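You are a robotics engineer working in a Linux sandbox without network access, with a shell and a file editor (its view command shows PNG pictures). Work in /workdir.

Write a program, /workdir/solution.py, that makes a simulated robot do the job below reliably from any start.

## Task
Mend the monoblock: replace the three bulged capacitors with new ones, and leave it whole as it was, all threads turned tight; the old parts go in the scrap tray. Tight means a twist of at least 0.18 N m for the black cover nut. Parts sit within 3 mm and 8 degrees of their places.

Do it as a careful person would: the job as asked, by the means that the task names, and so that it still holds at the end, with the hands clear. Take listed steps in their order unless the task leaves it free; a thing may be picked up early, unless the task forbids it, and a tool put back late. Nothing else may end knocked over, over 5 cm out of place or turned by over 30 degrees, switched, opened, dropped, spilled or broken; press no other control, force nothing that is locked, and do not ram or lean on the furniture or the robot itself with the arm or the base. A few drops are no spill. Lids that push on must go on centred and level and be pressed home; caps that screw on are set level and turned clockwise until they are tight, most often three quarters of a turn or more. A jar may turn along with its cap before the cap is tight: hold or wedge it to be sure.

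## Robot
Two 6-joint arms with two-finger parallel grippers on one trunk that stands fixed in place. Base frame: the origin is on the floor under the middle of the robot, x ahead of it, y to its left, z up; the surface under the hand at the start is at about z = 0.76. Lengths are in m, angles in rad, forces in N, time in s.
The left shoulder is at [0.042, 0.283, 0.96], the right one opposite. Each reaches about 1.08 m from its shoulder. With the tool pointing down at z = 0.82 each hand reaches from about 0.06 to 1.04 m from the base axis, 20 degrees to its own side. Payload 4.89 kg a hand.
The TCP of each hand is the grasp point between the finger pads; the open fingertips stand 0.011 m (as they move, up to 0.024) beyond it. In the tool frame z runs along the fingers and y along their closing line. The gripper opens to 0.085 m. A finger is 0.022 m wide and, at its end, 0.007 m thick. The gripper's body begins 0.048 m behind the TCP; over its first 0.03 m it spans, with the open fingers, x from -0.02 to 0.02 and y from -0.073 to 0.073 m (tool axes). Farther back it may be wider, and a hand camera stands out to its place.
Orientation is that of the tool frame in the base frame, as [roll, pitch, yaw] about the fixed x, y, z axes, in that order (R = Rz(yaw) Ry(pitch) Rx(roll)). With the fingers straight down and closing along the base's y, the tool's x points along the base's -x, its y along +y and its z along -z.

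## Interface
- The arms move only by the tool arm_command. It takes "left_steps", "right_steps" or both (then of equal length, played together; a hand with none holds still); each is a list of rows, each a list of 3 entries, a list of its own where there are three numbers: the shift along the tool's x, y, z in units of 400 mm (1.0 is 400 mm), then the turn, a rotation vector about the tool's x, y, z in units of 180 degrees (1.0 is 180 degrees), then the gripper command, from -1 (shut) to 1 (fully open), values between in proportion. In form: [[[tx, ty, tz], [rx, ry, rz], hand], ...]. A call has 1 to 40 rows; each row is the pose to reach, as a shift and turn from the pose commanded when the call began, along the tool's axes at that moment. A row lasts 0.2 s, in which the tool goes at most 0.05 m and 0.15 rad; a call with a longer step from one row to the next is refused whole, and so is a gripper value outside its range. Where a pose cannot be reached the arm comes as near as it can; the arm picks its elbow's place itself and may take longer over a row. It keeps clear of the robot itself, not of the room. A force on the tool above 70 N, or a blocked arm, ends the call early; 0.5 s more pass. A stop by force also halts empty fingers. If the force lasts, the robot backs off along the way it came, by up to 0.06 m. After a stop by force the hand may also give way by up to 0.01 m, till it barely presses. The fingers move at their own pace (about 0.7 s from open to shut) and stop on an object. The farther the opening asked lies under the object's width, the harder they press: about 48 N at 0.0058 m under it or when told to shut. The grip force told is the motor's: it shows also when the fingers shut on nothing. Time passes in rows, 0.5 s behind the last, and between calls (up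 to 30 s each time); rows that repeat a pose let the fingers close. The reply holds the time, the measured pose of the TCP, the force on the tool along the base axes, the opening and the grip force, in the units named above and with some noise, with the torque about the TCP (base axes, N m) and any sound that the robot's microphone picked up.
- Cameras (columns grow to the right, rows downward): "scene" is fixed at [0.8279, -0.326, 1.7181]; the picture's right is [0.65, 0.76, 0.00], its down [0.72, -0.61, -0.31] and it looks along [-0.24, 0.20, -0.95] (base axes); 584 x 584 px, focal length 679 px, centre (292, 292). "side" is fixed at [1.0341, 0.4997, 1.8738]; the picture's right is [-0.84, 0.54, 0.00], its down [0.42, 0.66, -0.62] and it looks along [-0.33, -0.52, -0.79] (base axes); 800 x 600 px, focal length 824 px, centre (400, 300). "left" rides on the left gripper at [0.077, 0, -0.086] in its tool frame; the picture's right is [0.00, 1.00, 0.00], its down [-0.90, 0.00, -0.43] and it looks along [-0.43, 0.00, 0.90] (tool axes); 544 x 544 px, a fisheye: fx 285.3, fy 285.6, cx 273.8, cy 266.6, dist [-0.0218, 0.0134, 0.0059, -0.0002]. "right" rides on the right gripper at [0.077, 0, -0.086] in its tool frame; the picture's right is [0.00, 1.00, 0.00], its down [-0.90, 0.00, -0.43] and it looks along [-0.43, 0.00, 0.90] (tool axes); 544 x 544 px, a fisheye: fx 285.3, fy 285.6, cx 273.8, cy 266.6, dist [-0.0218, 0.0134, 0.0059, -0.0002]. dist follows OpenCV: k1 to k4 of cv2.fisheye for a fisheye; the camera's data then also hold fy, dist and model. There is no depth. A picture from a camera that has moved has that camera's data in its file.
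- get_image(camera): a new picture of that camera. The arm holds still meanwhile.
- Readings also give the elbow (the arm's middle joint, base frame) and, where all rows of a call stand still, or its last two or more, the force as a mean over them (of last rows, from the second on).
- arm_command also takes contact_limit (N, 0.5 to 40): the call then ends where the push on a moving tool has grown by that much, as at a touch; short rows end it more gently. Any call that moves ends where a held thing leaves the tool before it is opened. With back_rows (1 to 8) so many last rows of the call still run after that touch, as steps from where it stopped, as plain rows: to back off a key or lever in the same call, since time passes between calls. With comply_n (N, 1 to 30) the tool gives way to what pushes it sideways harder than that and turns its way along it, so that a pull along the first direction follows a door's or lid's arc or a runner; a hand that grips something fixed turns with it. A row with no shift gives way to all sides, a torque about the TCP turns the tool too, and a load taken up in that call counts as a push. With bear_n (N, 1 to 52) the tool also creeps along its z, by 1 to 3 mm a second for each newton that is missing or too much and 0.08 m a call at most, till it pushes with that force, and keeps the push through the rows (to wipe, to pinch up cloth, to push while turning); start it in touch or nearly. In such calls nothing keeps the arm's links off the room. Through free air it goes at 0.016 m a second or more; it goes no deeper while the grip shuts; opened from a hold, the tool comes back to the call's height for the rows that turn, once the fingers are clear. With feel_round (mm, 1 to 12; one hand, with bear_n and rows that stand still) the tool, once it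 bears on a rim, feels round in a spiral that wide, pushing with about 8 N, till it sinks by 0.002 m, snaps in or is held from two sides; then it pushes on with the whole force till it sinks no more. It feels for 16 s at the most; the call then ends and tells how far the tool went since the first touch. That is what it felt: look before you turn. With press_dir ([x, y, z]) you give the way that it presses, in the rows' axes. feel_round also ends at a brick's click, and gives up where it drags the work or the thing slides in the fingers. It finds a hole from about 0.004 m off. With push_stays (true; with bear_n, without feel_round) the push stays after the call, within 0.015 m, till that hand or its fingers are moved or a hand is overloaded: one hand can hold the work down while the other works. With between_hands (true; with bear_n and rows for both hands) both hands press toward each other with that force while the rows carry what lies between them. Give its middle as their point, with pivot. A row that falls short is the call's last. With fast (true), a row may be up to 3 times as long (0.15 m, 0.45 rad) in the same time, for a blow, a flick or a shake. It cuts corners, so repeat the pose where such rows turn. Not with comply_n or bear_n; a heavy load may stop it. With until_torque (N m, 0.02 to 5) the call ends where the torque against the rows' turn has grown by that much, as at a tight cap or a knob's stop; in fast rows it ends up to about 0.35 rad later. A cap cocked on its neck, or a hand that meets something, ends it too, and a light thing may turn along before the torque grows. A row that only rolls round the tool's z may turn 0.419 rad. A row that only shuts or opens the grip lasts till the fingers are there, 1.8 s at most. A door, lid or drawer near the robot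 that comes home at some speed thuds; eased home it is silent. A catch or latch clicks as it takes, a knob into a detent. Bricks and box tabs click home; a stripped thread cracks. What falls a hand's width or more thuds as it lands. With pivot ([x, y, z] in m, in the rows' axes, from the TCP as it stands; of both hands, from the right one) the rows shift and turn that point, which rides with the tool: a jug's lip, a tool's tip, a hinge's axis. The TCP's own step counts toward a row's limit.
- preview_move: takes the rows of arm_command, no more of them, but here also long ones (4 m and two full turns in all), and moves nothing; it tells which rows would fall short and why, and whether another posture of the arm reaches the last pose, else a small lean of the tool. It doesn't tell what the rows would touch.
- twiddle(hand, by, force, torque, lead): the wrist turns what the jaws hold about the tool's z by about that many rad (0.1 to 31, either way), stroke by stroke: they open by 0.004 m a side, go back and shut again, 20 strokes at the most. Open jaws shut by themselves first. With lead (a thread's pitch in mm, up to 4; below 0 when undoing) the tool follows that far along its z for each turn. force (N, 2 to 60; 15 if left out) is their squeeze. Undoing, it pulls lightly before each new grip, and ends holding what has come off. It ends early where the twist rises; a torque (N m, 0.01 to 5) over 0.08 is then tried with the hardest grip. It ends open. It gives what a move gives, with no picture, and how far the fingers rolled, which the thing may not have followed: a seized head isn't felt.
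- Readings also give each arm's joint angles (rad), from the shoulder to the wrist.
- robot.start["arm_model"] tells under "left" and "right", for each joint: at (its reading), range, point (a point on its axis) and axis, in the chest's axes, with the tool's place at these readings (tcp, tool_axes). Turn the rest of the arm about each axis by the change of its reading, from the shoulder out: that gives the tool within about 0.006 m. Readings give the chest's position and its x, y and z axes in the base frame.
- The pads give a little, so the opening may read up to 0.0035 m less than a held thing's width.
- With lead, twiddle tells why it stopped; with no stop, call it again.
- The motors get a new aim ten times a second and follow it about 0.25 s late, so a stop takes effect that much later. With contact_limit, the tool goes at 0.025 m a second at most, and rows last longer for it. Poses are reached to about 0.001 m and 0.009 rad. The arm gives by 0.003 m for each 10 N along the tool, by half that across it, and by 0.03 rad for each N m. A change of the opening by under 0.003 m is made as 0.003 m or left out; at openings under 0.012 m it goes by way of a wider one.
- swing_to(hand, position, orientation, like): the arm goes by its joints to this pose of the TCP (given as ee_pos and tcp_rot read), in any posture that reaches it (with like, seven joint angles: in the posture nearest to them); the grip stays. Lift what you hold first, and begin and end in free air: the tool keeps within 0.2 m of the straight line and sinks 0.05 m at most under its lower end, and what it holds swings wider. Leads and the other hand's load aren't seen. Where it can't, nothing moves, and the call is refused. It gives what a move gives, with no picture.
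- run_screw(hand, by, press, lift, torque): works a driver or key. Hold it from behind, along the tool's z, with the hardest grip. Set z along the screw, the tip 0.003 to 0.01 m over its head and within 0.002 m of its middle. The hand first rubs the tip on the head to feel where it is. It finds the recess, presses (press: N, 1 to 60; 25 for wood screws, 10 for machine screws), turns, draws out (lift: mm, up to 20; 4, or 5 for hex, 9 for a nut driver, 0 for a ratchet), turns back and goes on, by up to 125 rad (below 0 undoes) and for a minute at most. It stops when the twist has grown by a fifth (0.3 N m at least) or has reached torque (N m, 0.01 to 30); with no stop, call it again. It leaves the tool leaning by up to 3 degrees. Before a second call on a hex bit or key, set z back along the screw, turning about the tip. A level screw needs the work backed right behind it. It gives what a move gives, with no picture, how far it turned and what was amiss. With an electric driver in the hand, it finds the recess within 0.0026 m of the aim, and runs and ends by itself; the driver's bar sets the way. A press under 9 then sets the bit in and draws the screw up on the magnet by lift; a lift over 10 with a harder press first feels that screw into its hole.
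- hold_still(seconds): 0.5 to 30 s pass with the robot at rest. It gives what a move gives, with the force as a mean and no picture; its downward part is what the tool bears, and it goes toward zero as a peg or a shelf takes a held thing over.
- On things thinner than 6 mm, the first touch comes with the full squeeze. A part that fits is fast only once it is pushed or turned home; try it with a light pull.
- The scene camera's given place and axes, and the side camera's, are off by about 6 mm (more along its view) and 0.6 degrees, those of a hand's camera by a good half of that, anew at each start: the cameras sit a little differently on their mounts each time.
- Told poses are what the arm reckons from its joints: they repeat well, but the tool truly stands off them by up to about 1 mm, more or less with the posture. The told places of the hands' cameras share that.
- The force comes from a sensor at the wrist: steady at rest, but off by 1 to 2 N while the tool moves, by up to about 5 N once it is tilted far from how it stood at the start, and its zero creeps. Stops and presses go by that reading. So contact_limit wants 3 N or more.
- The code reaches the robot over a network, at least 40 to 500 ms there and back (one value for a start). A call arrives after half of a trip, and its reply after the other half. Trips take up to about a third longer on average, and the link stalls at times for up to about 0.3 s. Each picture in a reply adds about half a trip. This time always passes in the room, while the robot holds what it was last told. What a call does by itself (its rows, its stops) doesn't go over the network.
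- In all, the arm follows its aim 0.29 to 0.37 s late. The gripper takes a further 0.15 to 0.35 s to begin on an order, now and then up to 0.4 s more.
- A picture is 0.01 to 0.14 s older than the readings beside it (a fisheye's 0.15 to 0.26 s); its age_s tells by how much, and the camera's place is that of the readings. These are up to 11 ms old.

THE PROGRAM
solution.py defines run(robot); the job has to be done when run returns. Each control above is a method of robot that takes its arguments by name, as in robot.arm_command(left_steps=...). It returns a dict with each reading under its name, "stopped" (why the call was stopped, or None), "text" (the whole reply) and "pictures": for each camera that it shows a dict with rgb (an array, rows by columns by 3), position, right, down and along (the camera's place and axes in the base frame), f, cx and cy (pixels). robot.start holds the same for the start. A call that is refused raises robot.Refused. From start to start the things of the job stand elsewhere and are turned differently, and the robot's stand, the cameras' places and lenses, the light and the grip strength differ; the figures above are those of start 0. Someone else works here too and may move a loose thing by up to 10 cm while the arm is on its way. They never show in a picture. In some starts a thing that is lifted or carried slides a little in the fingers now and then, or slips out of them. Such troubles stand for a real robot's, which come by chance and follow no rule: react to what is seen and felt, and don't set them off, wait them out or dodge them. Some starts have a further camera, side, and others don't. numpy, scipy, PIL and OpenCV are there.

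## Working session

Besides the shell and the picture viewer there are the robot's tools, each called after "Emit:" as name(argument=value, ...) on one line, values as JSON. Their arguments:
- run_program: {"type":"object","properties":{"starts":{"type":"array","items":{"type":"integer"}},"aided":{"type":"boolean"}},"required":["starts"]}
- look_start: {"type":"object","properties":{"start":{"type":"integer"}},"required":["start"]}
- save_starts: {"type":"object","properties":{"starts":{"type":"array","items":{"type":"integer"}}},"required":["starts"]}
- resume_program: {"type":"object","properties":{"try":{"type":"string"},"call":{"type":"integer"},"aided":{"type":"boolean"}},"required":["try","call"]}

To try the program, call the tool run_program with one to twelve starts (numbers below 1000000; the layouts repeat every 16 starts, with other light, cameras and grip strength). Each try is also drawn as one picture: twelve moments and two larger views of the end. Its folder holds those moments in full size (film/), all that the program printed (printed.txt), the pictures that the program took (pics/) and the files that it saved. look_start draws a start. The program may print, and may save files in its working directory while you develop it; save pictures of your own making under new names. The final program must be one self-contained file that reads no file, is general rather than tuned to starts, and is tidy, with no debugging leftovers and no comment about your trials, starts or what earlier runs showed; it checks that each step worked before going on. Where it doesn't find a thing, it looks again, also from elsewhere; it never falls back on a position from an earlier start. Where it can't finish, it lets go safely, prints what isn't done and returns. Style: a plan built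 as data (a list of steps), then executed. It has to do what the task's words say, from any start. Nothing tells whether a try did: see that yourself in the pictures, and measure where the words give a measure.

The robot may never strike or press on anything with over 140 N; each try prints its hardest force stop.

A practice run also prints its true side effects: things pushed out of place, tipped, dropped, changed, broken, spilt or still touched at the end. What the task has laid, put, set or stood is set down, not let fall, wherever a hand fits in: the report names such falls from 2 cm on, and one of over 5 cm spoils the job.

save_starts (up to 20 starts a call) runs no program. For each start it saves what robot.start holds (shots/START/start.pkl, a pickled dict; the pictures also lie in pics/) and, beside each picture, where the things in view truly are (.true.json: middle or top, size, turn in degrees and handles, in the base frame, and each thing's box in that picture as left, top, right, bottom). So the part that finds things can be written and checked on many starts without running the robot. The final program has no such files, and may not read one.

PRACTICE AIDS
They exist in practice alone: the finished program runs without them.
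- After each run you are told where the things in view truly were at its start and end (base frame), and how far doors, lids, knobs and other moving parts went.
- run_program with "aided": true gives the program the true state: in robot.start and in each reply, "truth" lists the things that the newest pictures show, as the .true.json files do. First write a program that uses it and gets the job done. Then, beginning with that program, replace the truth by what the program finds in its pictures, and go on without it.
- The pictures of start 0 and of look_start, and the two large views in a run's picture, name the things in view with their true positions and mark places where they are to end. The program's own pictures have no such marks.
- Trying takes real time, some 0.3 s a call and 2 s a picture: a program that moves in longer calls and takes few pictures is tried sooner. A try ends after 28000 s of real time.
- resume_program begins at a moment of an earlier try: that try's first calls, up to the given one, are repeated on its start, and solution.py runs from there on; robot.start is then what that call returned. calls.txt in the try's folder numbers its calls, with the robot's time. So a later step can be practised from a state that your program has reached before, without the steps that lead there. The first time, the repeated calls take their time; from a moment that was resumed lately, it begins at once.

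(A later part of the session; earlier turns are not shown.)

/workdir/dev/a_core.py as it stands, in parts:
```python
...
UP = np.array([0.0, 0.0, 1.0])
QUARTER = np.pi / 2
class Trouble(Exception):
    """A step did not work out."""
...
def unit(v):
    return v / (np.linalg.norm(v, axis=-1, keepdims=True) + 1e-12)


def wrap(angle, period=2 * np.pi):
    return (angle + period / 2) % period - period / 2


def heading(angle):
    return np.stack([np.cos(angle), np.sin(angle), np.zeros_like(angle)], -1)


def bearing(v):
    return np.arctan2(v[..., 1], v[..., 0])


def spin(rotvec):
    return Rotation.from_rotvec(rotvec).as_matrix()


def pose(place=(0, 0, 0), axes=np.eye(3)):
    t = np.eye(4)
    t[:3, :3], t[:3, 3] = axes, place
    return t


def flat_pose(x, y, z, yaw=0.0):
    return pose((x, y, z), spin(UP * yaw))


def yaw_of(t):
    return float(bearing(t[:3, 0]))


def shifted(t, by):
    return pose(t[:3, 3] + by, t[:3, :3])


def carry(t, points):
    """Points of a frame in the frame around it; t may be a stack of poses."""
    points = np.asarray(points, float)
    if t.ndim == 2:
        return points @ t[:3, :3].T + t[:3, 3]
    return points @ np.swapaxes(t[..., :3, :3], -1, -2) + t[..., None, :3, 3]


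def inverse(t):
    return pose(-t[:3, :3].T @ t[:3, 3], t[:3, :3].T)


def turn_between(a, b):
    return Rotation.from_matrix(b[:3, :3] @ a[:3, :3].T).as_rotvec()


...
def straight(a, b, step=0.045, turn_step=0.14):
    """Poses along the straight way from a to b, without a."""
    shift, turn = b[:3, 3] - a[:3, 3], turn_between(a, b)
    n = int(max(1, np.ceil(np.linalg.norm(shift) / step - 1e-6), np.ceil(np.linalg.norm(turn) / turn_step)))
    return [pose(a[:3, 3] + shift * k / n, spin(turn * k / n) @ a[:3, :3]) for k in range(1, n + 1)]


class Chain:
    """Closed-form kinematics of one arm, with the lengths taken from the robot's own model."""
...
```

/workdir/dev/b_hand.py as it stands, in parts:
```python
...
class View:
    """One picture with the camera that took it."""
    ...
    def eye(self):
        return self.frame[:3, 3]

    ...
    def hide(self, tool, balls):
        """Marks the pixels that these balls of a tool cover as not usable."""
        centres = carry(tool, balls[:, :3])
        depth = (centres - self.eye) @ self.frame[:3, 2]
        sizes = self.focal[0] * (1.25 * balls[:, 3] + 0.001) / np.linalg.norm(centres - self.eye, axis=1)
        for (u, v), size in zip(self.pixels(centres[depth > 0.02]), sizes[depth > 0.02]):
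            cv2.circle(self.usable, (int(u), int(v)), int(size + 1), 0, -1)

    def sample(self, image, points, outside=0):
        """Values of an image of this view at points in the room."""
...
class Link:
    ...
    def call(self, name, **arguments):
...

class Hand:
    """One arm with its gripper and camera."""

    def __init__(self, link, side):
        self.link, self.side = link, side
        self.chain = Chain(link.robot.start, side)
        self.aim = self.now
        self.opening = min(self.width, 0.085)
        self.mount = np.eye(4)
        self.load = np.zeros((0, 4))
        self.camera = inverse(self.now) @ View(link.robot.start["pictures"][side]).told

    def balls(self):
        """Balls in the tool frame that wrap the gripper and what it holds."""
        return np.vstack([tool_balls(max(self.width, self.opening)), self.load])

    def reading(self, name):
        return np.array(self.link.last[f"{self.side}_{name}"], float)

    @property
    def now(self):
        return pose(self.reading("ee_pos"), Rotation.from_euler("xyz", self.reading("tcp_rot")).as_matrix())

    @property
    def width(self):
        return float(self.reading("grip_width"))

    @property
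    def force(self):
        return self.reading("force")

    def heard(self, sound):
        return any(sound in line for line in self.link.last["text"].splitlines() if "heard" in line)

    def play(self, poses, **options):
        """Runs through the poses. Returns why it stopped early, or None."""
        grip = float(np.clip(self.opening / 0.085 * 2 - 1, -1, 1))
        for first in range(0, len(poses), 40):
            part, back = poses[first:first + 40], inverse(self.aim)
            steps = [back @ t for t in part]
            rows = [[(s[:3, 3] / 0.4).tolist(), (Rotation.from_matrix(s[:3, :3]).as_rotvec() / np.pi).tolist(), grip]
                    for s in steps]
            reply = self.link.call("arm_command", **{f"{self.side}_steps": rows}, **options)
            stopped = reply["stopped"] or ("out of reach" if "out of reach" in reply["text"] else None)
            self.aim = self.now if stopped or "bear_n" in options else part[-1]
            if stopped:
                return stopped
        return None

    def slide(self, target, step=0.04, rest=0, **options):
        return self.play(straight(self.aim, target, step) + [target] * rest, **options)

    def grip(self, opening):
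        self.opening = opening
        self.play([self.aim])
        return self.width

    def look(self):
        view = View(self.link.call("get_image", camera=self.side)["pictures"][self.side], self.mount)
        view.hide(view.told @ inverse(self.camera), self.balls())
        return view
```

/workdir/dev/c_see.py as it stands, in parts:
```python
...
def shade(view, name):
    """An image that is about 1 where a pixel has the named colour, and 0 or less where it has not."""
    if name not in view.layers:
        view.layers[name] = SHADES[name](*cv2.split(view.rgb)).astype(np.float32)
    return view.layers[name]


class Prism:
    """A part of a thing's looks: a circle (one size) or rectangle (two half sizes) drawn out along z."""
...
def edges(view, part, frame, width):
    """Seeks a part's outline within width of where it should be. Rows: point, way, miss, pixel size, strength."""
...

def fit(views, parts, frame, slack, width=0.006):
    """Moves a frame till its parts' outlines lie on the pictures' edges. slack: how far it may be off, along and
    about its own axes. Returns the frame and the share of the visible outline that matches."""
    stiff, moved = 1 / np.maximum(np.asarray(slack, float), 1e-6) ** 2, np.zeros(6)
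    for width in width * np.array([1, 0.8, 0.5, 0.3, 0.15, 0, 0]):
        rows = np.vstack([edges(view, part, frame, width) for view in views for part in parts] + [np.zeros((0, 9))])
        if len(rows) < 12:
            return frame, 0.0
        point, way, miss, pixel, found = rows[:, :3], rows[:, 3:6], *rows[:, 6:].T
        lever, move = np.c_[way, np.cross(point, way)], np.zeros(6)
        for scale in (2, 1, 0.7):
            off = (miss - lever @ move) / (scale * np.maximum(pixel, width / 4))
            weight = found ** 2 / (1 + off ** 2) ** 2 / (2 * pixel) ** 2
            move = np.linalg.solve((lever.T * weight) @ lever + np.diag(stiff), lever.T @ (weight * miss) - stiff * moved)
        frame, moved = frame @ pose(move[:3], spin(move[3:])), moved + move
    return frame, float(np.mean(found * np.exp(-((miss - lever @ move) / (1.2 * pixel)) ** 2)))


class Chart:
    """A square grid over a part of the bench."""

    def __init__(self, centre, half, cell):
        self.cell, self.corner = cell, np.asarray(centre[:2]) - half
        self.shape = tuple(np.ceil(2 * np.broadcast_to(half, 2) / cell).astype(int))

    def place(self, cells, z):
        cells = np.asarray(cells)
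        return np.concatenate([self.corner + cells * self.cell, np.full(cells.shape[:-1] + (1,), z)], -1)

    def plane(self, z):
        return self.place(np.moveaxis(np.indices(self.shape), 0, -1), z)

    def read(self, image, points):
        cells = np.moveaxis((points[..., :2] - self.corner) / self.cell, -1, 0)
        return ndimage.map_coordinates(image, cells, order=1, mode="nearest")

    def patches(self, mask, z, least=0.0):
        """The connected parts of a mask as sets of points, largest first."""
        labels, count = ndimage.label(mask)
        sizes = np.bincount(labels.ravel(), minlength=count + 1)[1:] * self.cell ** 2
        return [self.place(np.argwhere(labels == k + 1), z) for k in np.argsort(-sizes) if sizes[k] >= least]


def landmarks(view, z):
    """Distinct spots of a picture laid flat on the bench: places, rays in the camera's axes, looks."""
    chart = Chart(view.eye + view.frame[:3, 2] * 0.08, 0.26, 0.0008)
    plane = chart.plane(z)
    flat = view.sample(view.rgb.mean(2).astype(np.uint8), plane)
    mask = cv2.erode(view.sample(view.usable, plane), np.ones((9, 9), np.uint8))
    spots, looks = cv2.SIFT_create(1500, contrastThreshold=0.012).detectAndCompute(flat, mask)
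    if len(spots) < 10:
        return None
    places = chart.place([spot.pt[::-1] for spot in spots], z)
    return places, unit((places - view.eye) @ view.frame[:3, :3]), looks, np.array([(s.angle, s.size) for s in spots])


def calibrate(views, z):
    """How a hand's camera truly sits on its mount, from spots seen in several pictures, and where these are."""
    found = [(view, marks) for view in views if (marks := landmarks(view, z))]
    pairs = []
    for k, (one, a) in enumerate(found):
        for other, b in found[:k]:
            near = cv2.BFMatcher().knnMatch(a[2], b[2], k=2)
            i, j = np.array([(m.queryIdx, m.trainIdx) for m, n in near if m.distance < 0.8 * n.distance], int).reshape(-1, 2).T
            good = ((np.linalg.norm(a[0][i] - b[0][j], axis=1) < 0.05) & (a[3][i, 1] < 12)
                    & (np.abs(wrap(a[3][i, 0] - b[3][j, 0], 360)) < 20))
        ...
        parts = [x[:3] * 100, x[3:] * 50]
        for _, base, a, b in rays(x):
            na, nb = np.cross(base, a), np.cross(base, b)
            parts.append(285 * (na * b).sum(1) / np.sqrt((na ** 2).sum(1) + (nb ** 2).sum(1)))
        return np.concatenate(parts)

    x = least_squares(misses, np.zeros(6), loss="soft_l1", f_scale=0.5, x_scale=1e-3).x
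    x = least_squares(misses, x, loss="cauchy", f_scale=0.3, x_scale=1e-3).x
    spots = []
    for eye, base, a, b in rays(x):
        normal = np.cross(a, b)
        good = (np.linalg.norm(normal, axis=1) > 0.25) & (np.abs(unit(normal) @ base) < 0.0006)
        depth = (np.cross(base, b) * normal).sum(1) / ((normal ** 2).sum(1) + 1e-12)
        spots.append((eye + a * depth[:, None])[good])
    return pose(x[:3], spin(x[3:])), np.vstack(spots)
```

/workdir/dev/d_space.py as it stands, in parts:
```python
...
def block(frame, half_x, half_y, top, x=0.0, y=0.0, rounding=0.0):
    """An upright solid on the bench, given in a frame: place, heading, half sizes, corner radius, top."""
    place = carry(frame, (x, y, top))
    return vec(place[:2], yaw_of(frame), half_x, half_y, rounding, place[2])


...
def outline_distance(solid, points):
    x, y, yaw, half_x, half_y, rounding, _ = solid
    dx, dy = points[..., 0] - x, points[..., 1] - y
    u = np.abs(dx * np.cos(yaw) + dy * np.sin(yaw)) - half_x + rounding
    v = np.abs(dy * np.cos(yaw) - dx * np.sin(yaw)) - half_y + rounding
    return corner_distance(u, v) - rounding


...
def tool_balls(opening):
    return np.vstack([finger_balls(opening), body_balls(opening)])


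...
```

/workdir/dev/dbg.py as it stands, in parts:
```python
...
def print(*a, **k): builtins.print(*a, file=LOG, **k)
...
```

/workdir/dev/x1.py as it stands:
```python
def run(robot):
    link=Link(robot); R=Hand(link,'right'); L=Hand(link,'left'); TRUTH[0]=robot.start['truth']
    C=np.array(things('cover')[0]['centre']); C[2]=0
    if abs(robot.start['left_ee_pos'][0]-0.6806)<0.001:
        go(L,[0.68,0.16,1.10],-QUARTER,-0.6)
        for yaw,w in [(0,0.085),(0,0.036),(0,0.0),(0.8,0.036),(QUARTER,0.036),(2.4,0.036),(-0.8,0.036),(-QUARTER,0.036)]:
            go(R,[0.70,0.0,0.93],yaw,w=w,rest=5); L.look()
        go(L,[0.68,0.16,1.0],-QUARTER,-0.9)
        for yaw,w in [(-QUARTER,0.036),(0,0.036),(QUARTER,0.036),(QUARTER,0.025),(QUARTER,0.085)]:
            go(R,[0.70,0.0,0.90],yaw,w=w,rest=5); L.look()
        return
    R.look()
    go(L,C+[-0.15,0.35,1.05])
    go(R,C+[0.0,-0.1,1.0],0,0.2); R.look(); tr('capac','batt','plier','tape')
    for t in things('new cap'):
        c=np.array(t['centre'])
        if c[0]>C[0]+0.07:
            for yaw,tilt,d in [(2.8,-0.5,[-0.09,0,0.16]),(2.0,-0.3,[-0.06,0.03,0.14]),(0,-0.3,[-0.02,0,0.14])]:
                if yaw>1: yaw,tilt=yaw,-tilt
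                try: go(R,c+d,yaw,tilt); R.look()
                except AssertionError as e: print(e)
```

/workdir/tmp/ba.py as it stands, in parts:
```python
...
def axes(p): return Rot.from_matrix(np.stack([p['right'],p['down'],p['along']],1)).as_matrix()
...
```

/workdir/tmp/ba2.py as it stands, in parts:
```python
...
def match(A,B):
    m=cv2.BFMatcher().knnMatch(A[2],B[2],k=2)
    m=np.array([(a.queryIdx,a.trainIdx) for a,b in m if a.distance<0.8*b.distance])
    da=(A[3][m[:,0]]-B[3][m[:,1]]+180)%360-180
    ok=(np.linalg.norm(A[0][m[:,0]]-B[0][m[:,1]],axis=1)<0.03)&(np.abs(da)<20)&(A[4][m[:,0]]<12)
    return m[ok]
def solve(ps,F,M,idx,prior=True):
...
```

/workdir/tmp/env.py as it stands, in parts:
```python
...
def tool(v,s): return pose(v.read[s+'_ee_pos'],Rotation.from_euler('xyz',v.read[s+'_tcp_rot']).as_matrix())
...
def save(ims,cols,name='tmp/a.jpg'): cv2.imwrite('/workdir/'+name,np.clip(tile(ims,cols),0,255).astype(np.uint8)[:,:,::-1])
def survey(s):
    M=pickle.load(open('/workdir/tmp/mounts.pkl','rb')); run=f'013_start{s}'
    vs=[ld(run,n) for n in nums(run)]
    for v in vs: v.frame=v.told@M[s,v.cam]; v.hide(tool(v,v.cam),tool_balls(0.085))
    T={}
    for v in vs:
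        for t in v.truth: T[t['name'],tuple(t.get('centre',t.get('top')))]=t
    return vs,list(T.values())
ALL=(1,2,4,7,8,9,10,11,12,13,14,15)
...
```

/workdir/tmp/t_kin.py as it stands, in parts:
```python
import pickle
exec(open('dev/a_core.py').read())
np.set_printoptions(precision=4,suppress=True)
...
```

```bash
cd /workdir && python3 - <<'E'
s=open('dev/c_see.py').read()
a=s.index('    def patches(self'); b=s.index('def landmarks')
s=s[:a]+'''    def votes(self, views, colours, z):
        """For each cell at that height: how many views show one of the colours there, and how many show the cell."""
        plane = self.plane(z)
        usable = np.array([view.sample(view.usable, plane) for view in views], float)
        shown = [view.sample(np.max([shade(view, c) for c in colours], 0), plane) for view in views]
        return (np.clip(2.5 * np.array(shown) - 0.5, 0, 1) * usable).sum(0), usable.sum(0)


def candidates(views, part, level, centre, reach, count=3):
    """Frames on a level, within reach of a centre, at which the pictures have a patch like that part."""
    half = np.abs(part.points - part.centre).max(0)
    cell, rim = np.clip(half[:2].min() / 7, 0.0015, 0.007), min(0.6 * half[:2].min(), 0.015)
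    chart, size = Chart(centre, np.add(reach, half.max()), cell), int((np.hypot(*half[:2]) + rim) / cell) + 1
    shown, seen = chart.votes(views, [part.colour], level + (part.low + 2 * part.high) / 3)
    evidence = (shown - 0.3 * seen) / (seen + 0.5)
    offsets = (np.moveaxis(np.indices((2 * size + 1,) * 2), 0, -1) - size) * cell
    yaws = [0.0] if part.radius else np.arange(-QUARTER, QUARTER, 1.5 * cell / half.max())
    scores = []
    for yaw in yaws:
        away = outline_distance(block(flat_pose(0, 0, 0, yaw), *half[:2], 0, rounding=part.radius or 0), offsets)
        inside, around = away < 0, (away > cell) & (away < cell + rim)
        scores.append(cv2.filter2D(evidence, -1, inside / inside.sum() - 0.6 * around / around.sum(), borderType=cv2.BORDER_CONSTANT))
    score, turn = np.max(scores, 0), np.argmax(scores, 0)
    peaks = np.argwhere((score == ndimage.maximum_filter(score, int(2.4 * half[:2].min() / cell))) & (score > 0.12))
    peaks = sorted(map(tuple, peaks), key=lambda peak: -score[peak])[:count]
    return [flat_pose(*chart.place(peak, level), yaws[turn[peak]]) for peak in peaks]


'''+s[b:]
open('dev/c_see.py','w').write(s)
E
cat > tmp/t.py <<'E'
exec(open('tmp/env.py').read())
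np.set_printoptions(precision=2)
COVER=[Prism('red',(0.065,0.1),0,0.046,count=80)]
BOARD=[Prism('teal',(0.115,0.37),0,0.012,count=160)]
TRAY=[Prism('yellow',(0.0745,0.0475),0,0.025,count=80)]
def FOAM(hx,hy,sl): return [Prism('pink',(hx,hy),0,0.013),Prism('pink',(sl,hy),0.013,hole=True)]
for s in ALL:
    vs,T=survey(s); t0=time.time(); out=[]
    C=np.array([t for t in T if t['name']=='finned cover'][0]['centre'])
    for name,parts,z in (('finned cover',COVER,0.802),('teal job board',BOARD,0.76),('scrap tray',TRAY,0.772),(None,FOAM(.014,.0625,.0015),0.772),(None,FOAM(.014,.0275,.0015),0.772)):
        if name:
            t=[t for t in T if t['name']==name][0]; c=t.get('centre',t.get('top')); F=flat_pose(c[0],c[1],z,np.radians(t['yaw']+90))
        else: F=flat_pose(C[0],C[1],z)
        res=[fit(vs,parts,F0,(.01,.01,.002,0,0,.1),0.01) for F0 in candidates(vs,parts[0],z,C,(0.2,0.45))]
        res.sort(key=lambda r:-r[1]); G=res[0][0]; d=inverse(F)@G
        out+=[np.r_[d[:2,3]*1000,np.degrees(yaw_of(d)),[r[1] for r in res[:2]]].round(2).tolist()]
    print(s,*out,round(time.time()-t0,1))
    if s in(4,12):
        for hx in (.013,.0135,.014,.0145,.015): print(hx,[round(fit(vs,FOAM(hx,hy,.0015)[:1],G,(.01,.01,.002,0,0,.1),0.003)[1],2) for hy in (.026,.027,.0275,.028,.029,.03)],end=' ')
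        print([round(fit(vs,FOAM(.014,.0275,sl),G,(.01,.01,.002,0,0,.1),0.003)[1],2) for sl in (.001,.00125,.0015,.00175,.002)])
E
python3 tmp/t.py
```

```text
1 [-0.06, 0.59, -0.07, 0.64] [-0.84, 0.86, -0.02, 0.57, 0.38] [-1.0, -0.63, 0.09, 0.71, 0.2] [18.97, -202.41, -0.06, 0.46, 0.28] [18.91, -237.4, -0.05, 0.5, 0.48] 3.1
2 [0.26, 0.28, -0.02, 0.64] [-0.41, -0.27, 0.08, 0.61, 0.37] [0.49, -0.09, -179.98, 0.69, 0.23] [19.75, -202.32, -0.11, 0.42, 0.26] [-55.06, -195.52, 0.33, 0.46, 0.45] 3.0
4 [0.37, 0.41, 0.02, 0.72] [-0.12, 0.42, 0.01, 0.59, 0.38] [-0.19, -0.15, -0.08, 0.74, 0.35] [20.0, -202.36, -0.07, 0.59, 0.34] [19.98, -237.31, -0.07, 0.61, 0.6] 3.1
0.013 [0.53, 0.54, 0.53, 0.52, 0.52, 0.52] 0.0135 [0.55, 0.55, 0.54, 0.54, 0.55, 0.55] 0.014 [0.56, 0.55, 0.55, 0.55, 0.55, 0.56] 0.0145 [0.65, 0.65, 0.65, 0.65, 0.64, 0.64] 0.015 [0.69, 0.69, 0.68, 0.68, 0.67, 0.68] [0.57, 0.6, 0.61, 0.6, 0.57]
7 [-0.12, 0.1, 0.03, 0.68] [-0.75, 0.19, 0.02, 0.63, 0.39] [-0.56, 0.8, 0.36, 0.69, 0.33] [19.59, -202.21, -0.02, 0.56, 0.33] [-55.5, -198.54, 0.11, 0.58, 0.57] 3.1
8 [0.35, 0.41, -0.0, 0.68] [-0.15, 0.17, 0.04, 0.6, 0.4] [-0.11, -0.17, -0.05, 0.77, 0.24] [19.95, -202.5, -0.11, 0.47, 0.29] [19.89, -237.54, -0.07, 0.5, 0.48] 3.1
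9 [0.54, 0.45, -0.02, 0.67] [0.04, 0.67, 0.02, 0.6, 0.38] [0.34, 0.72, -0.03, 0.65, 0.23] [20.2, -201.83, -0.03, 0.49, 0.3] [-54.74, -196.24, 0.0, 0.53, 0.49] 3.1
10 [0.75, 0.1, 0.12, 0.67] [0.6, 0.29, 0.08, 0.54, 0.38] [0.94, -0.35, 0.1, 0.71, 0.13] [20.53, -202.24, -0.16, 0.48, 0.29] [20.44, -237.35, -0.0, 0.52, 0.52] 3.0
11 [0.28, 0.44, 0.04, 0.7] [0.1, 0.31, 0.03, 0.58, 0.37] [0.43, 0.74, 0.11, 0.67, 0.44] [19.96, -201.65, -0.11, 0.48, 0.29] [-55.09, -194.82, 0.21, 0.51, 0.49] 2.9
12 [0.1, -0.33, -0.03, 0.7] [-0.1, -0.67, -0.01, 0.59, 0.38] [-0.15, -0.63, 0.19, 0.7, 0.51] [19.88, -202.59, -0.03, 0.56, 0.34] [-55.04, -197.91, 0.09, 0.59, 0.58] 2.9
0.013 [0.5, 0.5, 0.45, 0.49, 0.55, 0.56] 0.0135 [0.48, 0.47, 0.46, 0.49, 0.55, 0.55] 0.014 [0.53, 0.53, 0.5, 0.54, 0.61, 0.62] 0.0145 [0.64, 0.57, 0.59, 0.62, 0.69, 0.72] 0.015 [0.66, 0.58, 0.6, 0.63, 0.7, 0.74] [0.54, 0.58, 0.59, 0.57, 0.53]
13 [0.76, 0.22, -0.04, 0.72] [0.4, -0.03, -0.02, 0.61, 0.38] [0.35, -0.03, -0.03, 0.69, 0.13] [20.36, -202.42, -0.3, 0.38, 0.3] [-54.75, -197.24, -0.12, 0.52, 0.43] 2.9
14 [0.16, 0.13, -0.03, 0.74] [-0.27, 0.03, -0.03, 0.6, 0.39] [-0.35, -0.3, -0.09, 0.7, 0.24] [19.74, -202.64, -0.14, 0.51, 0.32] [-55.36, -196.52, -0.08, 0.57, 0.53] 2.8
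15 [0.64, 0.53, -0.04, 0.71] [0.17, 0.63, -0.01, 0.59, 0.39] [-0.21, -0.39, 179.65, 0.65, 0.37] [20.23, -201.63, -0.1, 0.52, 0.33] [-54.68, -198.05, 0.21, 0.59, 0.56] 2.8
```

```bash
cd /workdir && cat > tmp/t.py <<'E'
exec(open('tmp/env.py').read())
np.set_printoptions(precision=2)
BODY=[Prism('blue',0.0125,-0.015,0.015,count=32)]
BLOB=Prism('blue',0.0135,0,0.0)
def lying(p,yaw): a=heading(np.array(yaw)); return pose(p,np.stack([-UP,np.cross(a,-UP),a],1))
def hidden(C,eye,p):
    P=np.linspace(p,eye,40); return ((np.abs(P[:,0]-C[0])<0.065)&(np.abs(P[:,1]-C[1])<0.1)&(P[:,2]<0.848)).any()
def top_ev(views,F):
    ring=heading(np.arange(24)*np.pi/12); ev=0
    for v in views:
        e=carry(inverse(F),v.eye); end=np.sign(e[2]); cos=abs(unit(e-UP*end*0.015)[2])
        if cos<0.25: continue
        pts=carry(F,np.vstack([ring*0.0107,ring*0.005])+UP*end*0.015)
        if not v.sample(v.usable,pts).all(): continue
        b=v.sample(shade(v,'blue'),pts); o,i=np.median(b[:24]),np.median(b[24:])
        ev+=-end*cos*np.clip(o,0,1)*(0.6-i/max(o,0.1))*(0.15/np.linalg.norm(e))
    return ev
for s in ALL:
    vs,T=survey(s); t0=time.time(); out=[]
    C=np.array([t for t in T if t['name']=='finned cover'][0]['centre'])
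    caps=[t for t in T if t['name']=='new capacitor']
    for F0 in candidates(vs,BLOB,0.781,C,(0.25,0.45),6):
        p=F0[:3,3]; o=sorted([v for v in vs if v.sample(v.usable,p[None])[0] and not hidden(C,v.eye,p)],key=lambda v:np.linalg.norm(v.eye-p))[:4]
        G,q=fit(o,BODY,pose(p),(.01,.01,.015,0,0,0),0.012); p=G[:3,3]
        res=[fit(o,BODY,F,(.005,.005,.005,.4,.4,0),0.006) for F in [pose(p)]+[lying(p,a) for a in np.arange(4)*np.pi/4]]
        G,q=max(res,key=lambda r:r[1]); ev=top_ev(o,G); a=G[:3,2]*np.sign(ev)
        t=min(caps,key=lambda t:np.linalg.norm(G[:3,3]-t['centre'])); d=G[:3,3]-t['centre']+a*0.0035
        if q>0.15 or np.linalg.norm(d)<0.02: print(s,len(o),'%.2f'%q,(d*1000).round(1),'tilt %.0f/%d'%(np.degrees(np.arccos(-a[2])),t['tilt']),'yaw %.0f'%wrap(np.degrees(bearing(a))-t['yaw']-90,180),'ev %.2f'%abs(ev),end=' | ')
    print(round(time.time()-t0,1))
E
python3 tmp/t.py
```

```text
1 4 0.64 [-0.8 -0.6  0.3] tilt 88/90 yaw -0 ev 0.16 | 1 4 0.65 [ 0.3  1.  -0.7] tilt 88/90 yaw 2 ev 0.12 | 1 4 0.72 [-1.3  0.5 -0.3] tilt 89/90 yaw -0 ev 0.45 | 1 4 0.26 [-157.1 -131.5   -0.7] tilt 92/90 yaw 27 ev 0.09 | 1 4 0.19 [-157.9 -172.9    5.5] tilt 89/90 yaw 28 ev 0.06 | 1 4 0.15 [-144.5 -203.8   -9.1] tilt 88/90 yaw 25 ev 0.06 | 1.1
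2 4 0.60 [-2.6 -1.9  0.6] tilt 90/90 yaw -35 ev 0.00 | 2 4 0.72 [0.  0.5 0.6] tilt 92/90 yaw 2 ev 0.19 | 2 4 0.73 [-0.1  0.4 -0.2] tilt 86/90 yaw -0 ev 0.15 | 2 3 0.15 [-147.  -196.9   -4.2] tilt 90/90 yaw -44 ev 0.03 | 1.0
4 4 0.69 [-0.4  0.5 -0.7] tilt 92/90 yaw -1 ev 0.08 | 4 4 0.75 [0.1 1.1 0.2] tilt 91/90 yaw 1 ev 0.06 | 4 4 0.70 [0.4 0.4 0.4] tilt 87/90 yaw 1 ev 0.09 | 4 4 0.20 [-144.9 -256.8   -2.4] tilt 94/90 yaw -3 ev 0.05 | 4 3 0.16 [-118.3 -189.4   -5.7] tilt 177/90 yaw 78 ev 0.08 | 4 3 0.23 [-125.9 -210.3   -1.7] tilt 92/90 yaw 1 ev 0.01 | 1.1
7 4 0.70 [-0.1  0.4 -1.3] tilt 90/90 yaw 0 ev 0.17 | 7 4 0.65 [-0.2  0.7 -1.5] tilt 89/90 yaw 1 ev 0.06 | 7 3 0.16 [-148.5 -234.3    1.3] tilt 88/90 yaw 56 ev 0.06 | 7 4 0.76 [-1.   0.5  0.2] tilt 89/90 yaw -1 ev 0.20 | 7 3 0.17 [-130.  -172.9   -8.6] tilt 175/90 yaw -34 ev 0.08 | 7 3 0.24 [-108.5 -106.8   -4. ] tilt 82/90 yaw 59 ev 0.04 | 1.1
8 4 0.63 [ 0.5  1.  -0.8] tilt 91/90 yaw 0 ev 0.12 | 8 4 0.63 [ 0.3 -0.  -0.2] tilt 85/90 yaw 1 ev 0.10 | 8 3 0.25 [-133.9  -72.3   -1.3] tilt 82/90 yaw 70 ev 0.03 | 8 3 0.16 [-156.8 -139.7   -4.2] tilt 92/90 yaw 70 ev 0.04 | 1.1
9 4 0.80 [ 0.7 -0.3 -0.8] tilt 89/90 yaw 1 ev 0.07 | 9 4 0.57 [-1.  -3.2  0.5] tilt 90/90 yaw -73 ev 0.00 | 9 4 0.22 [-237.4 -113.4   10.7] tilt 88/90 yaw -77 ev 0.04 | 9 4 0.74 [ 0.5 -0.   0.5] tilt 86/90 yaw 90 ev 0.32 | 9 4 0.16 [-247.3 -187.1    2.8] tilt 86/90 yaw -74 ev 0.06 | 1.1
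10 4 0.72 [ 0.9 -0.  -1. ] tilt 93/90 yaw -0 ev 0.17 | 10 4 0.70 [ 0.4  0.1 -1.4] tilt 87/90 yaw 1 ev 0.08 | 10 4 0.66 [ 0.8 -0.   0.4] tilt 91/89 yaw 5 ev 0.10 | 10 4 0.18 [-148.5 -355.5   -0.3] tilt 80/90 yaw 36 ev 0.02 | 10 3 0.16 [-131.6 -288.3   -7.2] tilt 178/90 yaw -79 ev 0.08 | 1.1
11 4 0.65 [ 0.5  0.6 -0.1] tilt 92/90 yaw -0 ev 0.24 | 11 4 0.77 [ 0.   0.4 -0.2] tilt 90/90 yaw -0 ev 0.20 | 11 3 0.21 [-100.6 -212.3   -8.2] tilt 87/90 yaw 77 ev 0.09 | 11 3 0.24 [-72.2 -98.5  -4.8] tilt 90/90 yaw 74 ev 0.04 | 11 4 0.62 [-0.1  0.8  2. ] tilt 178/180 yaw -15 ev 0.54 | 1.1
12 4 0.74 [-0.3 -0.3 -0.4] tilt 92/90 yaw -0 ev 0.15 | 12 4 0.68 [-0.8 -0.5  0.1] tilt 95/90 yaw 2 ev 0.09 | 12 4 0.63 [ 3.2 -1.6  1.1] tilt 90/90 yaw 13 ev 0.00 | 12 3 0.21 [-214.  -221.8   -2.1] tilt 91/90 yaw -27 ev 0.03 | 1.1
13 4 0.71 [-0.   0.7 -0.2] tilt 88/90 yaw 2 ev 0.13 | 13 3 0.21 [-164.3 -272.3    0.7] tilt 79/90 yaw 18 ev 0.03 | 13 4 0.20 [-148.9 -208.7   -4.4] tilt 91/90 yaw 13 ev 0.04 | 13 4 0.18 [-105.1 -252.5   -2.8] tilt 86/90 yaw 21 ev 0.09 | 13 4 0.71 [0.1 0.4 0.8] tilt 90/90 yaw -1 ev 0.12 | 1.1
14 4 0.81 [-0.8  0.8 -1.4] tilt 90/90 yaw -1 ev 0.17 | 14 4 0.17 [-305.5 -124.4    5.3] tilt 92/90 yaw -74 ev 0.04 | 14 4 0.16 [-313.  -194.3    4.8] tilt 85/90 yaw -69 ev 0.02 | 14 4 0.85 [-0.3  0.8 -1.1] tilt 91/90 yaw -1 ev 0.16 | 14 4 0.70 [-0.2  0.1 -1.7] tilt 89/90 yaw -0 ev 0.15 | 1.1
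15 4 0.72 [ 0.5  1.  -0.2] tilt 87/89 yaw -2 ev 0.11 | 15 4 0.71 [0.2 0.2 0.6] tilt 91/90 yaw -1 ev 0.17 | 15 4 0.69 [ 0.1  0.6 -0.5] tilt 89/90 yaw -1 ev 0.06 | 15 3 0.25 [-88.9 -75.   -2.2] tilt 82/89 yaw 2 ev 0.04 | 1.1
```

```bash
cd /workdir && cat > tmp/t.py <<'E'
exec(open('tmp/env.py').read())
ims=[]
for s in (1,9,14):
    vs,T=survey(s); t0=time.time()
    C=np.array([t for t in T if t['name']=='finned cover'][0]['centre'])
    ch=Chart(C+[0.05,-0.1,0],(0.26,0.62),0.002)
    im=np.zeros(ch.shape+(3,))
    for z,col in ((0.762,(70,70,70)),(0.769,(0,120,255)),(0.787,(255,200,0)),(0.805,(255,0,0))):
        shown,seen=ch.votes(vs,['wood','teal'],z)
        m=shown<np.minimum(1.2,0.45*seen+0.01)
        im[m]=col
    im[seen==0]=(255,255,255)
    ims.append(cv2.resize(im,None,fx=1.6,fy=1.6,interpolation=cv2.INTER_NEAREST)); print(time.time()-t0)
    v=vs[13]; ims.append(cv2.resize(np.dstack([np.clip(shade(v,'wood'),0,1)*255,np.clip(shade(v,'teal'),0,1)*255,v.rgb[...,2]]),(416,416)))
    ims[-2:]=[np.hstack(ims[-2:])]
save(ims,1)
E
python3 tmp/t.py
```

```text
0.9026503562927246
0.8171901702880859
0.7845883369445801
```

View /workdir/tmp/a.jpg

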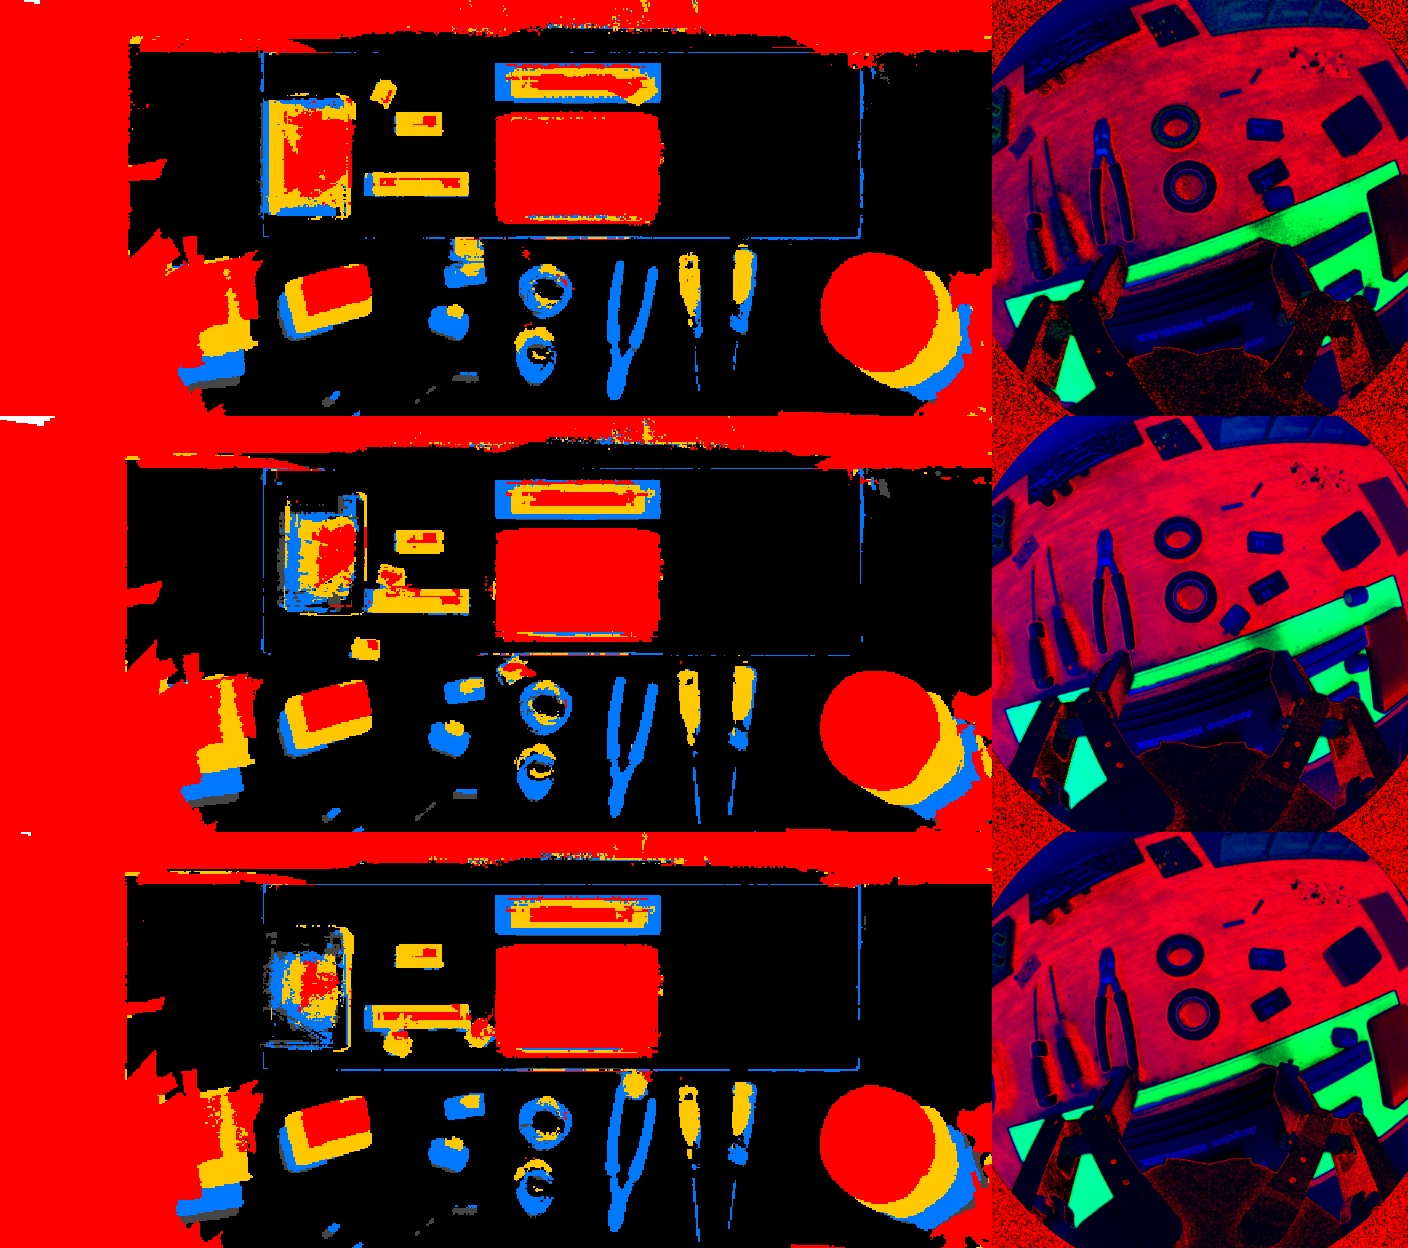

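```bash
cd /workdir && python3 - <<'E'
import re
# ---- fit with slack in other axes
s=open('dev/c_see.py').read()
a=s.index('def fit(views'); b=s.index('class Chart')
s=s[:a]+'''def fit(views, parts, frame, slack, width=0.006, axes=None):
    """Moves a frame till the outlines of its parts lie on the pictures' edges. slack tells how far it may be off
    along and about the axes (its own if none are given). Returns it, and the share of the outlines that match."""
    stiff, moved = 1 / np.maximum(np.asarray(slack, float), 1e-6) ** 2, np.zeros(6)
    inner = np.eye(3) if axes is None else axes.T @ frame[:3, :3]
    for width in width * np.array([1, 0.8, 0.5, 0.3, 0.15, 0, 0]):
        rows = np.vstack([edges(view, part, frame, width) for view in views for part in parts] + [np.zeros((0, 9))])
        if len(rows) < 12:
            return frame, 0.0
        point, way, miss, pixel, found = rows[:, :3] @ inner.T, rows[:, 3:6] @ inner.T, *rows[:, 6:].T
        lever, move = np.c_[way, np.cross(point, way)], np.zeros(6)
        for scale in (2, 1, 0.7):
            off = (miss - lever @ move) / (scale * np.maximum(pixel, width / 4))
            weight = found ** 2 / (1 + off ** 2) ** 2 / (2 * pixel) ** 2
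            move = np.linalg.solve((lever.T * weight) @ lever + np.diag(stiff), lever.T @ (weight * miss) - stiff * moved)
        frame, moved = frame @ pose(move[:3] @ inner, spin(move[3:] @ inner)), moved + move
    return frame, float(np.mean(found * np.exp(-((miss - lever @ move) / (1.2 * pixel)) ** 2)))


'''+s[b:]
s=s.replace('''    """How a hand's camera truly sits on its mount, from spots seen in several pictures, and where these are."""''','''    """How a hand's camera truly sits on its mount, from spots seen in several pictures, and the bench's height."""''')
s=s.replace('''        spots.append((eye + a * depth[:, None])[good])
    return pose(x[:3], spin(x[3:])), np.vstack(spots)''','''        heights.append((eye[2] + a[:, 2] * depth)[good])
    levels = z + np.arange(-0.02, 0.02, 0.0001)
    above = np.concatenate(heights) - levels[:, None]
    support = sum(np.exp(-((above - step) / 0.0015) ** 2).sum(1) for step in (0, BOARD_HEIGHT))
    return pose(x[:3], spin(x[3:])), levels[np.argmax(support)]''').replace("    spots = []\n    for eye","    heights = []\n    for eye")
open('dev/c_see.py','w').write(s)

s=open('dev/a_core.py').read()
s=s.replace('''    n = int(max(1, np.ceil(np.linalg.norm(shift) / step - 1e-6), np.ceil(np.linalg.norm(turn) / turn_step)))''','''    n = int(max(1, np.ceil(np.linalg.norm(shift) / step - 1e-6), np.ceil(np.linalg.norm(turn) / turn_step - 1e-6)))''')
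s=s.replace('''def carry(t, points):''','''def backed(t, by):
    """A tool pose drawn back along the fingers; t may be a stack of poses."""
    return t @ pose((0, 0, -by))


def swivelled(t, centre, angle):
    """A pose turned about the upright line through a centre."""
    return pose(centre, spin(UP * angle)) @ pose(-np.asarray(centre)) @ t


def apart(a, b):
    return float(np.linalg.norm(a[:2, 3] - b[:2, 3]))


def carry(t, points):''')
open('dev/a_core.py','w').write(s)

s=open('dev/b_hand.py').read()
a=s.index('class Hand:')
s=s[:a]+'''class Hand:
    """One arm with its gripper and camera."""

    def __init__(self, link, side):
        self.link, self.side = link, side
        self.chain = Chain(link.robot.start, side)
        self.aim = self.now
        self.opening = min(self.width, 0.085)
        self.mount = np.eye(4)
        self.camera = inverse(self.now) @ View(link.robot.start["pictures"][side]).told
        self.held, self.hold, self.held_width = None, np.eye(4), 0.0

    def reading(self, name):
        return np.array(self.link.last[f"{self.side}_{name}"], float)

    @property
    def now(self):
        return pose(self.reading("ee_pos"), Rotation.from_euler("xyz", self.reading("tcp_rot")).as_matrix())

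    @property
    def width(self):
        return float(self.reading("grip_width"))

    @property
    def push(self):
        """The upward force on the tool."""
        return float(self.reading("force")[2])

    @property
    def twist(self):
        return float(self.reading("ft_torque")[2])

    def facing(self, point):
        """The yaw at which the camera is between the shoulder and a point."""
        return float(bearing(point - self.chain.base))

    def load_balls(self):
        if not self.held:
            return np.zeros((0, 4))
        balls = self.held.balls()
        return np.c_[carry(self.hold, balls[:, :3]), balls[:, 3]]

    def balls(self):
        """Balls in the tool frame that wrap the gripper and what it holds."""
        return np.vstack([tool_balls(max(self.width, self.opening)), self.load_balls()])

    def heard(self, sound):
        return any(sound in line for line in self.link.last["text"].splitlines() if "heard" in line)

    def play(self, poses, **options):
        """Runs through the poses. Returns why it stopped early, or None."""
        grip = float(np.clip(self.opening / 0.085 * 2 - 1, -1, 1))
        for first in range(0, len(poses), 40):
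            part, back = poses[first:first + 40], inverse(self.aim)
            steps = [back @ t for t in part]
            rows = [[(s[:3, 3] / 0.4).tolist(), (Rotation.from_matrix(s[:3, :3]).as_rotvec() / np.pi).tolist(), grip]
                    for s in steps]
            reply = self.link.call("arm_command", **{f"{self.side}_steps": rows}, **options)
            stopped = reply["stopped"] or ("out of reach" if "out of reach" in reply["text"] else None)
            self.aim = part[-1]
            if stopped or "bear_n" in options:
                same_axes = np.allclose(steps[-1][:3, :3], np.eye(3), atol=1e-6) and "measured one" not in reply["text"]
                self.aim = pose(self.now[:3, 3], (self.aim if same_axes else self.now)[:3, :3])
            if self.held and self.width < self.held_width - 0.004 and self.opening < self.held_width:
                lost, self.held = self.held, None
                lost.drop(self.now @ self.hold)
                raise Trouble(f"the {lost.name} slipped out of the fingers")
            if stopped:
                return stopped
        return None

    def slide(self, target, step=0.04, rest=0, **options):
        return self.play(straight(self.aim, target, step) + [target] * rest, **options)

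    def shift(self, by, step=0.04, rest=0, **options):
        return self.slide(shifted(self.aim, by), step, rest, **options)

    def feel(self, by, step=0.002, limit=4.0):
        """Shifts slowly till it touches something; tells whether it did."""
        return self.shift(by, step, contact_limit=limit) is not None

    def settle(self, target, point=(0, 0, 0), within=0.0003):
        """In free air: brings a point of the tool to where it is at the target pose."""
        for _ in range(3):
            if np.linalg.norm(turn_between(self.now, self.aim)) > 0.014:
                self.aim = self.now
            elif np.linalg.norm(miss := carry(target, point) - carry(self.now, point)) < within:
                return
            else:
                self.aim = shifted(target, -miss)
            self.slide(target, rest=1)

    def grip(self, opening):
        self.opening = opening
        self.play([self.aim])
        return self.width

    def look(self):
        view = View(self.link.call("get_image", camera=self.side)["pictures"][self.side], self.mount)
        view.tool = view.told @ inverse(self.camera)
        view.hide(view.tool, tool_balls(self.width))
        return view
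'''
open('dev/b_hand.py','w').write(s)
E
grep -n "bear_n\|push_stays\|feel_round" dev/x2.py dev/x1.py dev/lib0.py | head; grep -h "feel_round\|bear" -r runs/0{08,10,12}_start0/printed.txt runs/012_start0/log.txt 2>/dev/null | cut -c1-420 | head -8
```

```text
dev/x2.py:40:            R.play([R.aim]*3,bear_n=6,feel_round=5,press_dir=list(R.aim[:3,:3].T@-UP)); print('FEEL',(R.now@off)[:3])
dev/x2.py:43:            R.play([shifted(a,[-0.0004*k,0,0]) for k in range(1,17)],bear_n=3,comply_n=3,press_dir=list(R.aim[:3,:3].T@-UP)); print('SLIDE',(R.now@off)[:3])
dev/lib0.py:41:            if s.last['stopped'] or kw.get('bear_n') or kw.get('comply_n'): s.sync(); break
   [60] 74.5 R n3 [0.751, -0.2583, 0.8131] [3.119, -0.928, 1.082] F [2.3, -2.1, -0.2] T [0.23, -0.03, 0.3] w 0.0245 29.5 {'bear_n': 6, 'feel_round': 5, 'press_dir': [np.float64(-0.7925625868748545), np.float64(-0.0009711847384085703), np.float64(0.6097898020518567)]} ['the right tool went since the first touch: [-0.0024, -0.0003, -0.003]', 'stops so far: 2, the hardest at 70 N', 'stopped in row 3 (right hand): it san
   [91] 114.7 R n16 [0.7423, -0.2091, 0.8162] [-3.138, -0.906, 0.644] F [1.8, 0.0, 2.4] T [-0.06, 0.1, 0.3] w 0.0248 29.5 {'bear_n': 3, 'comply_n': 3, 'press_dir': [np.float64(-0.7882746700023471), np.float64(0.004671893508818803), np.float64(0.6153057923047147)]} ['stops so far: 4, the hardest at 75 N']
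```

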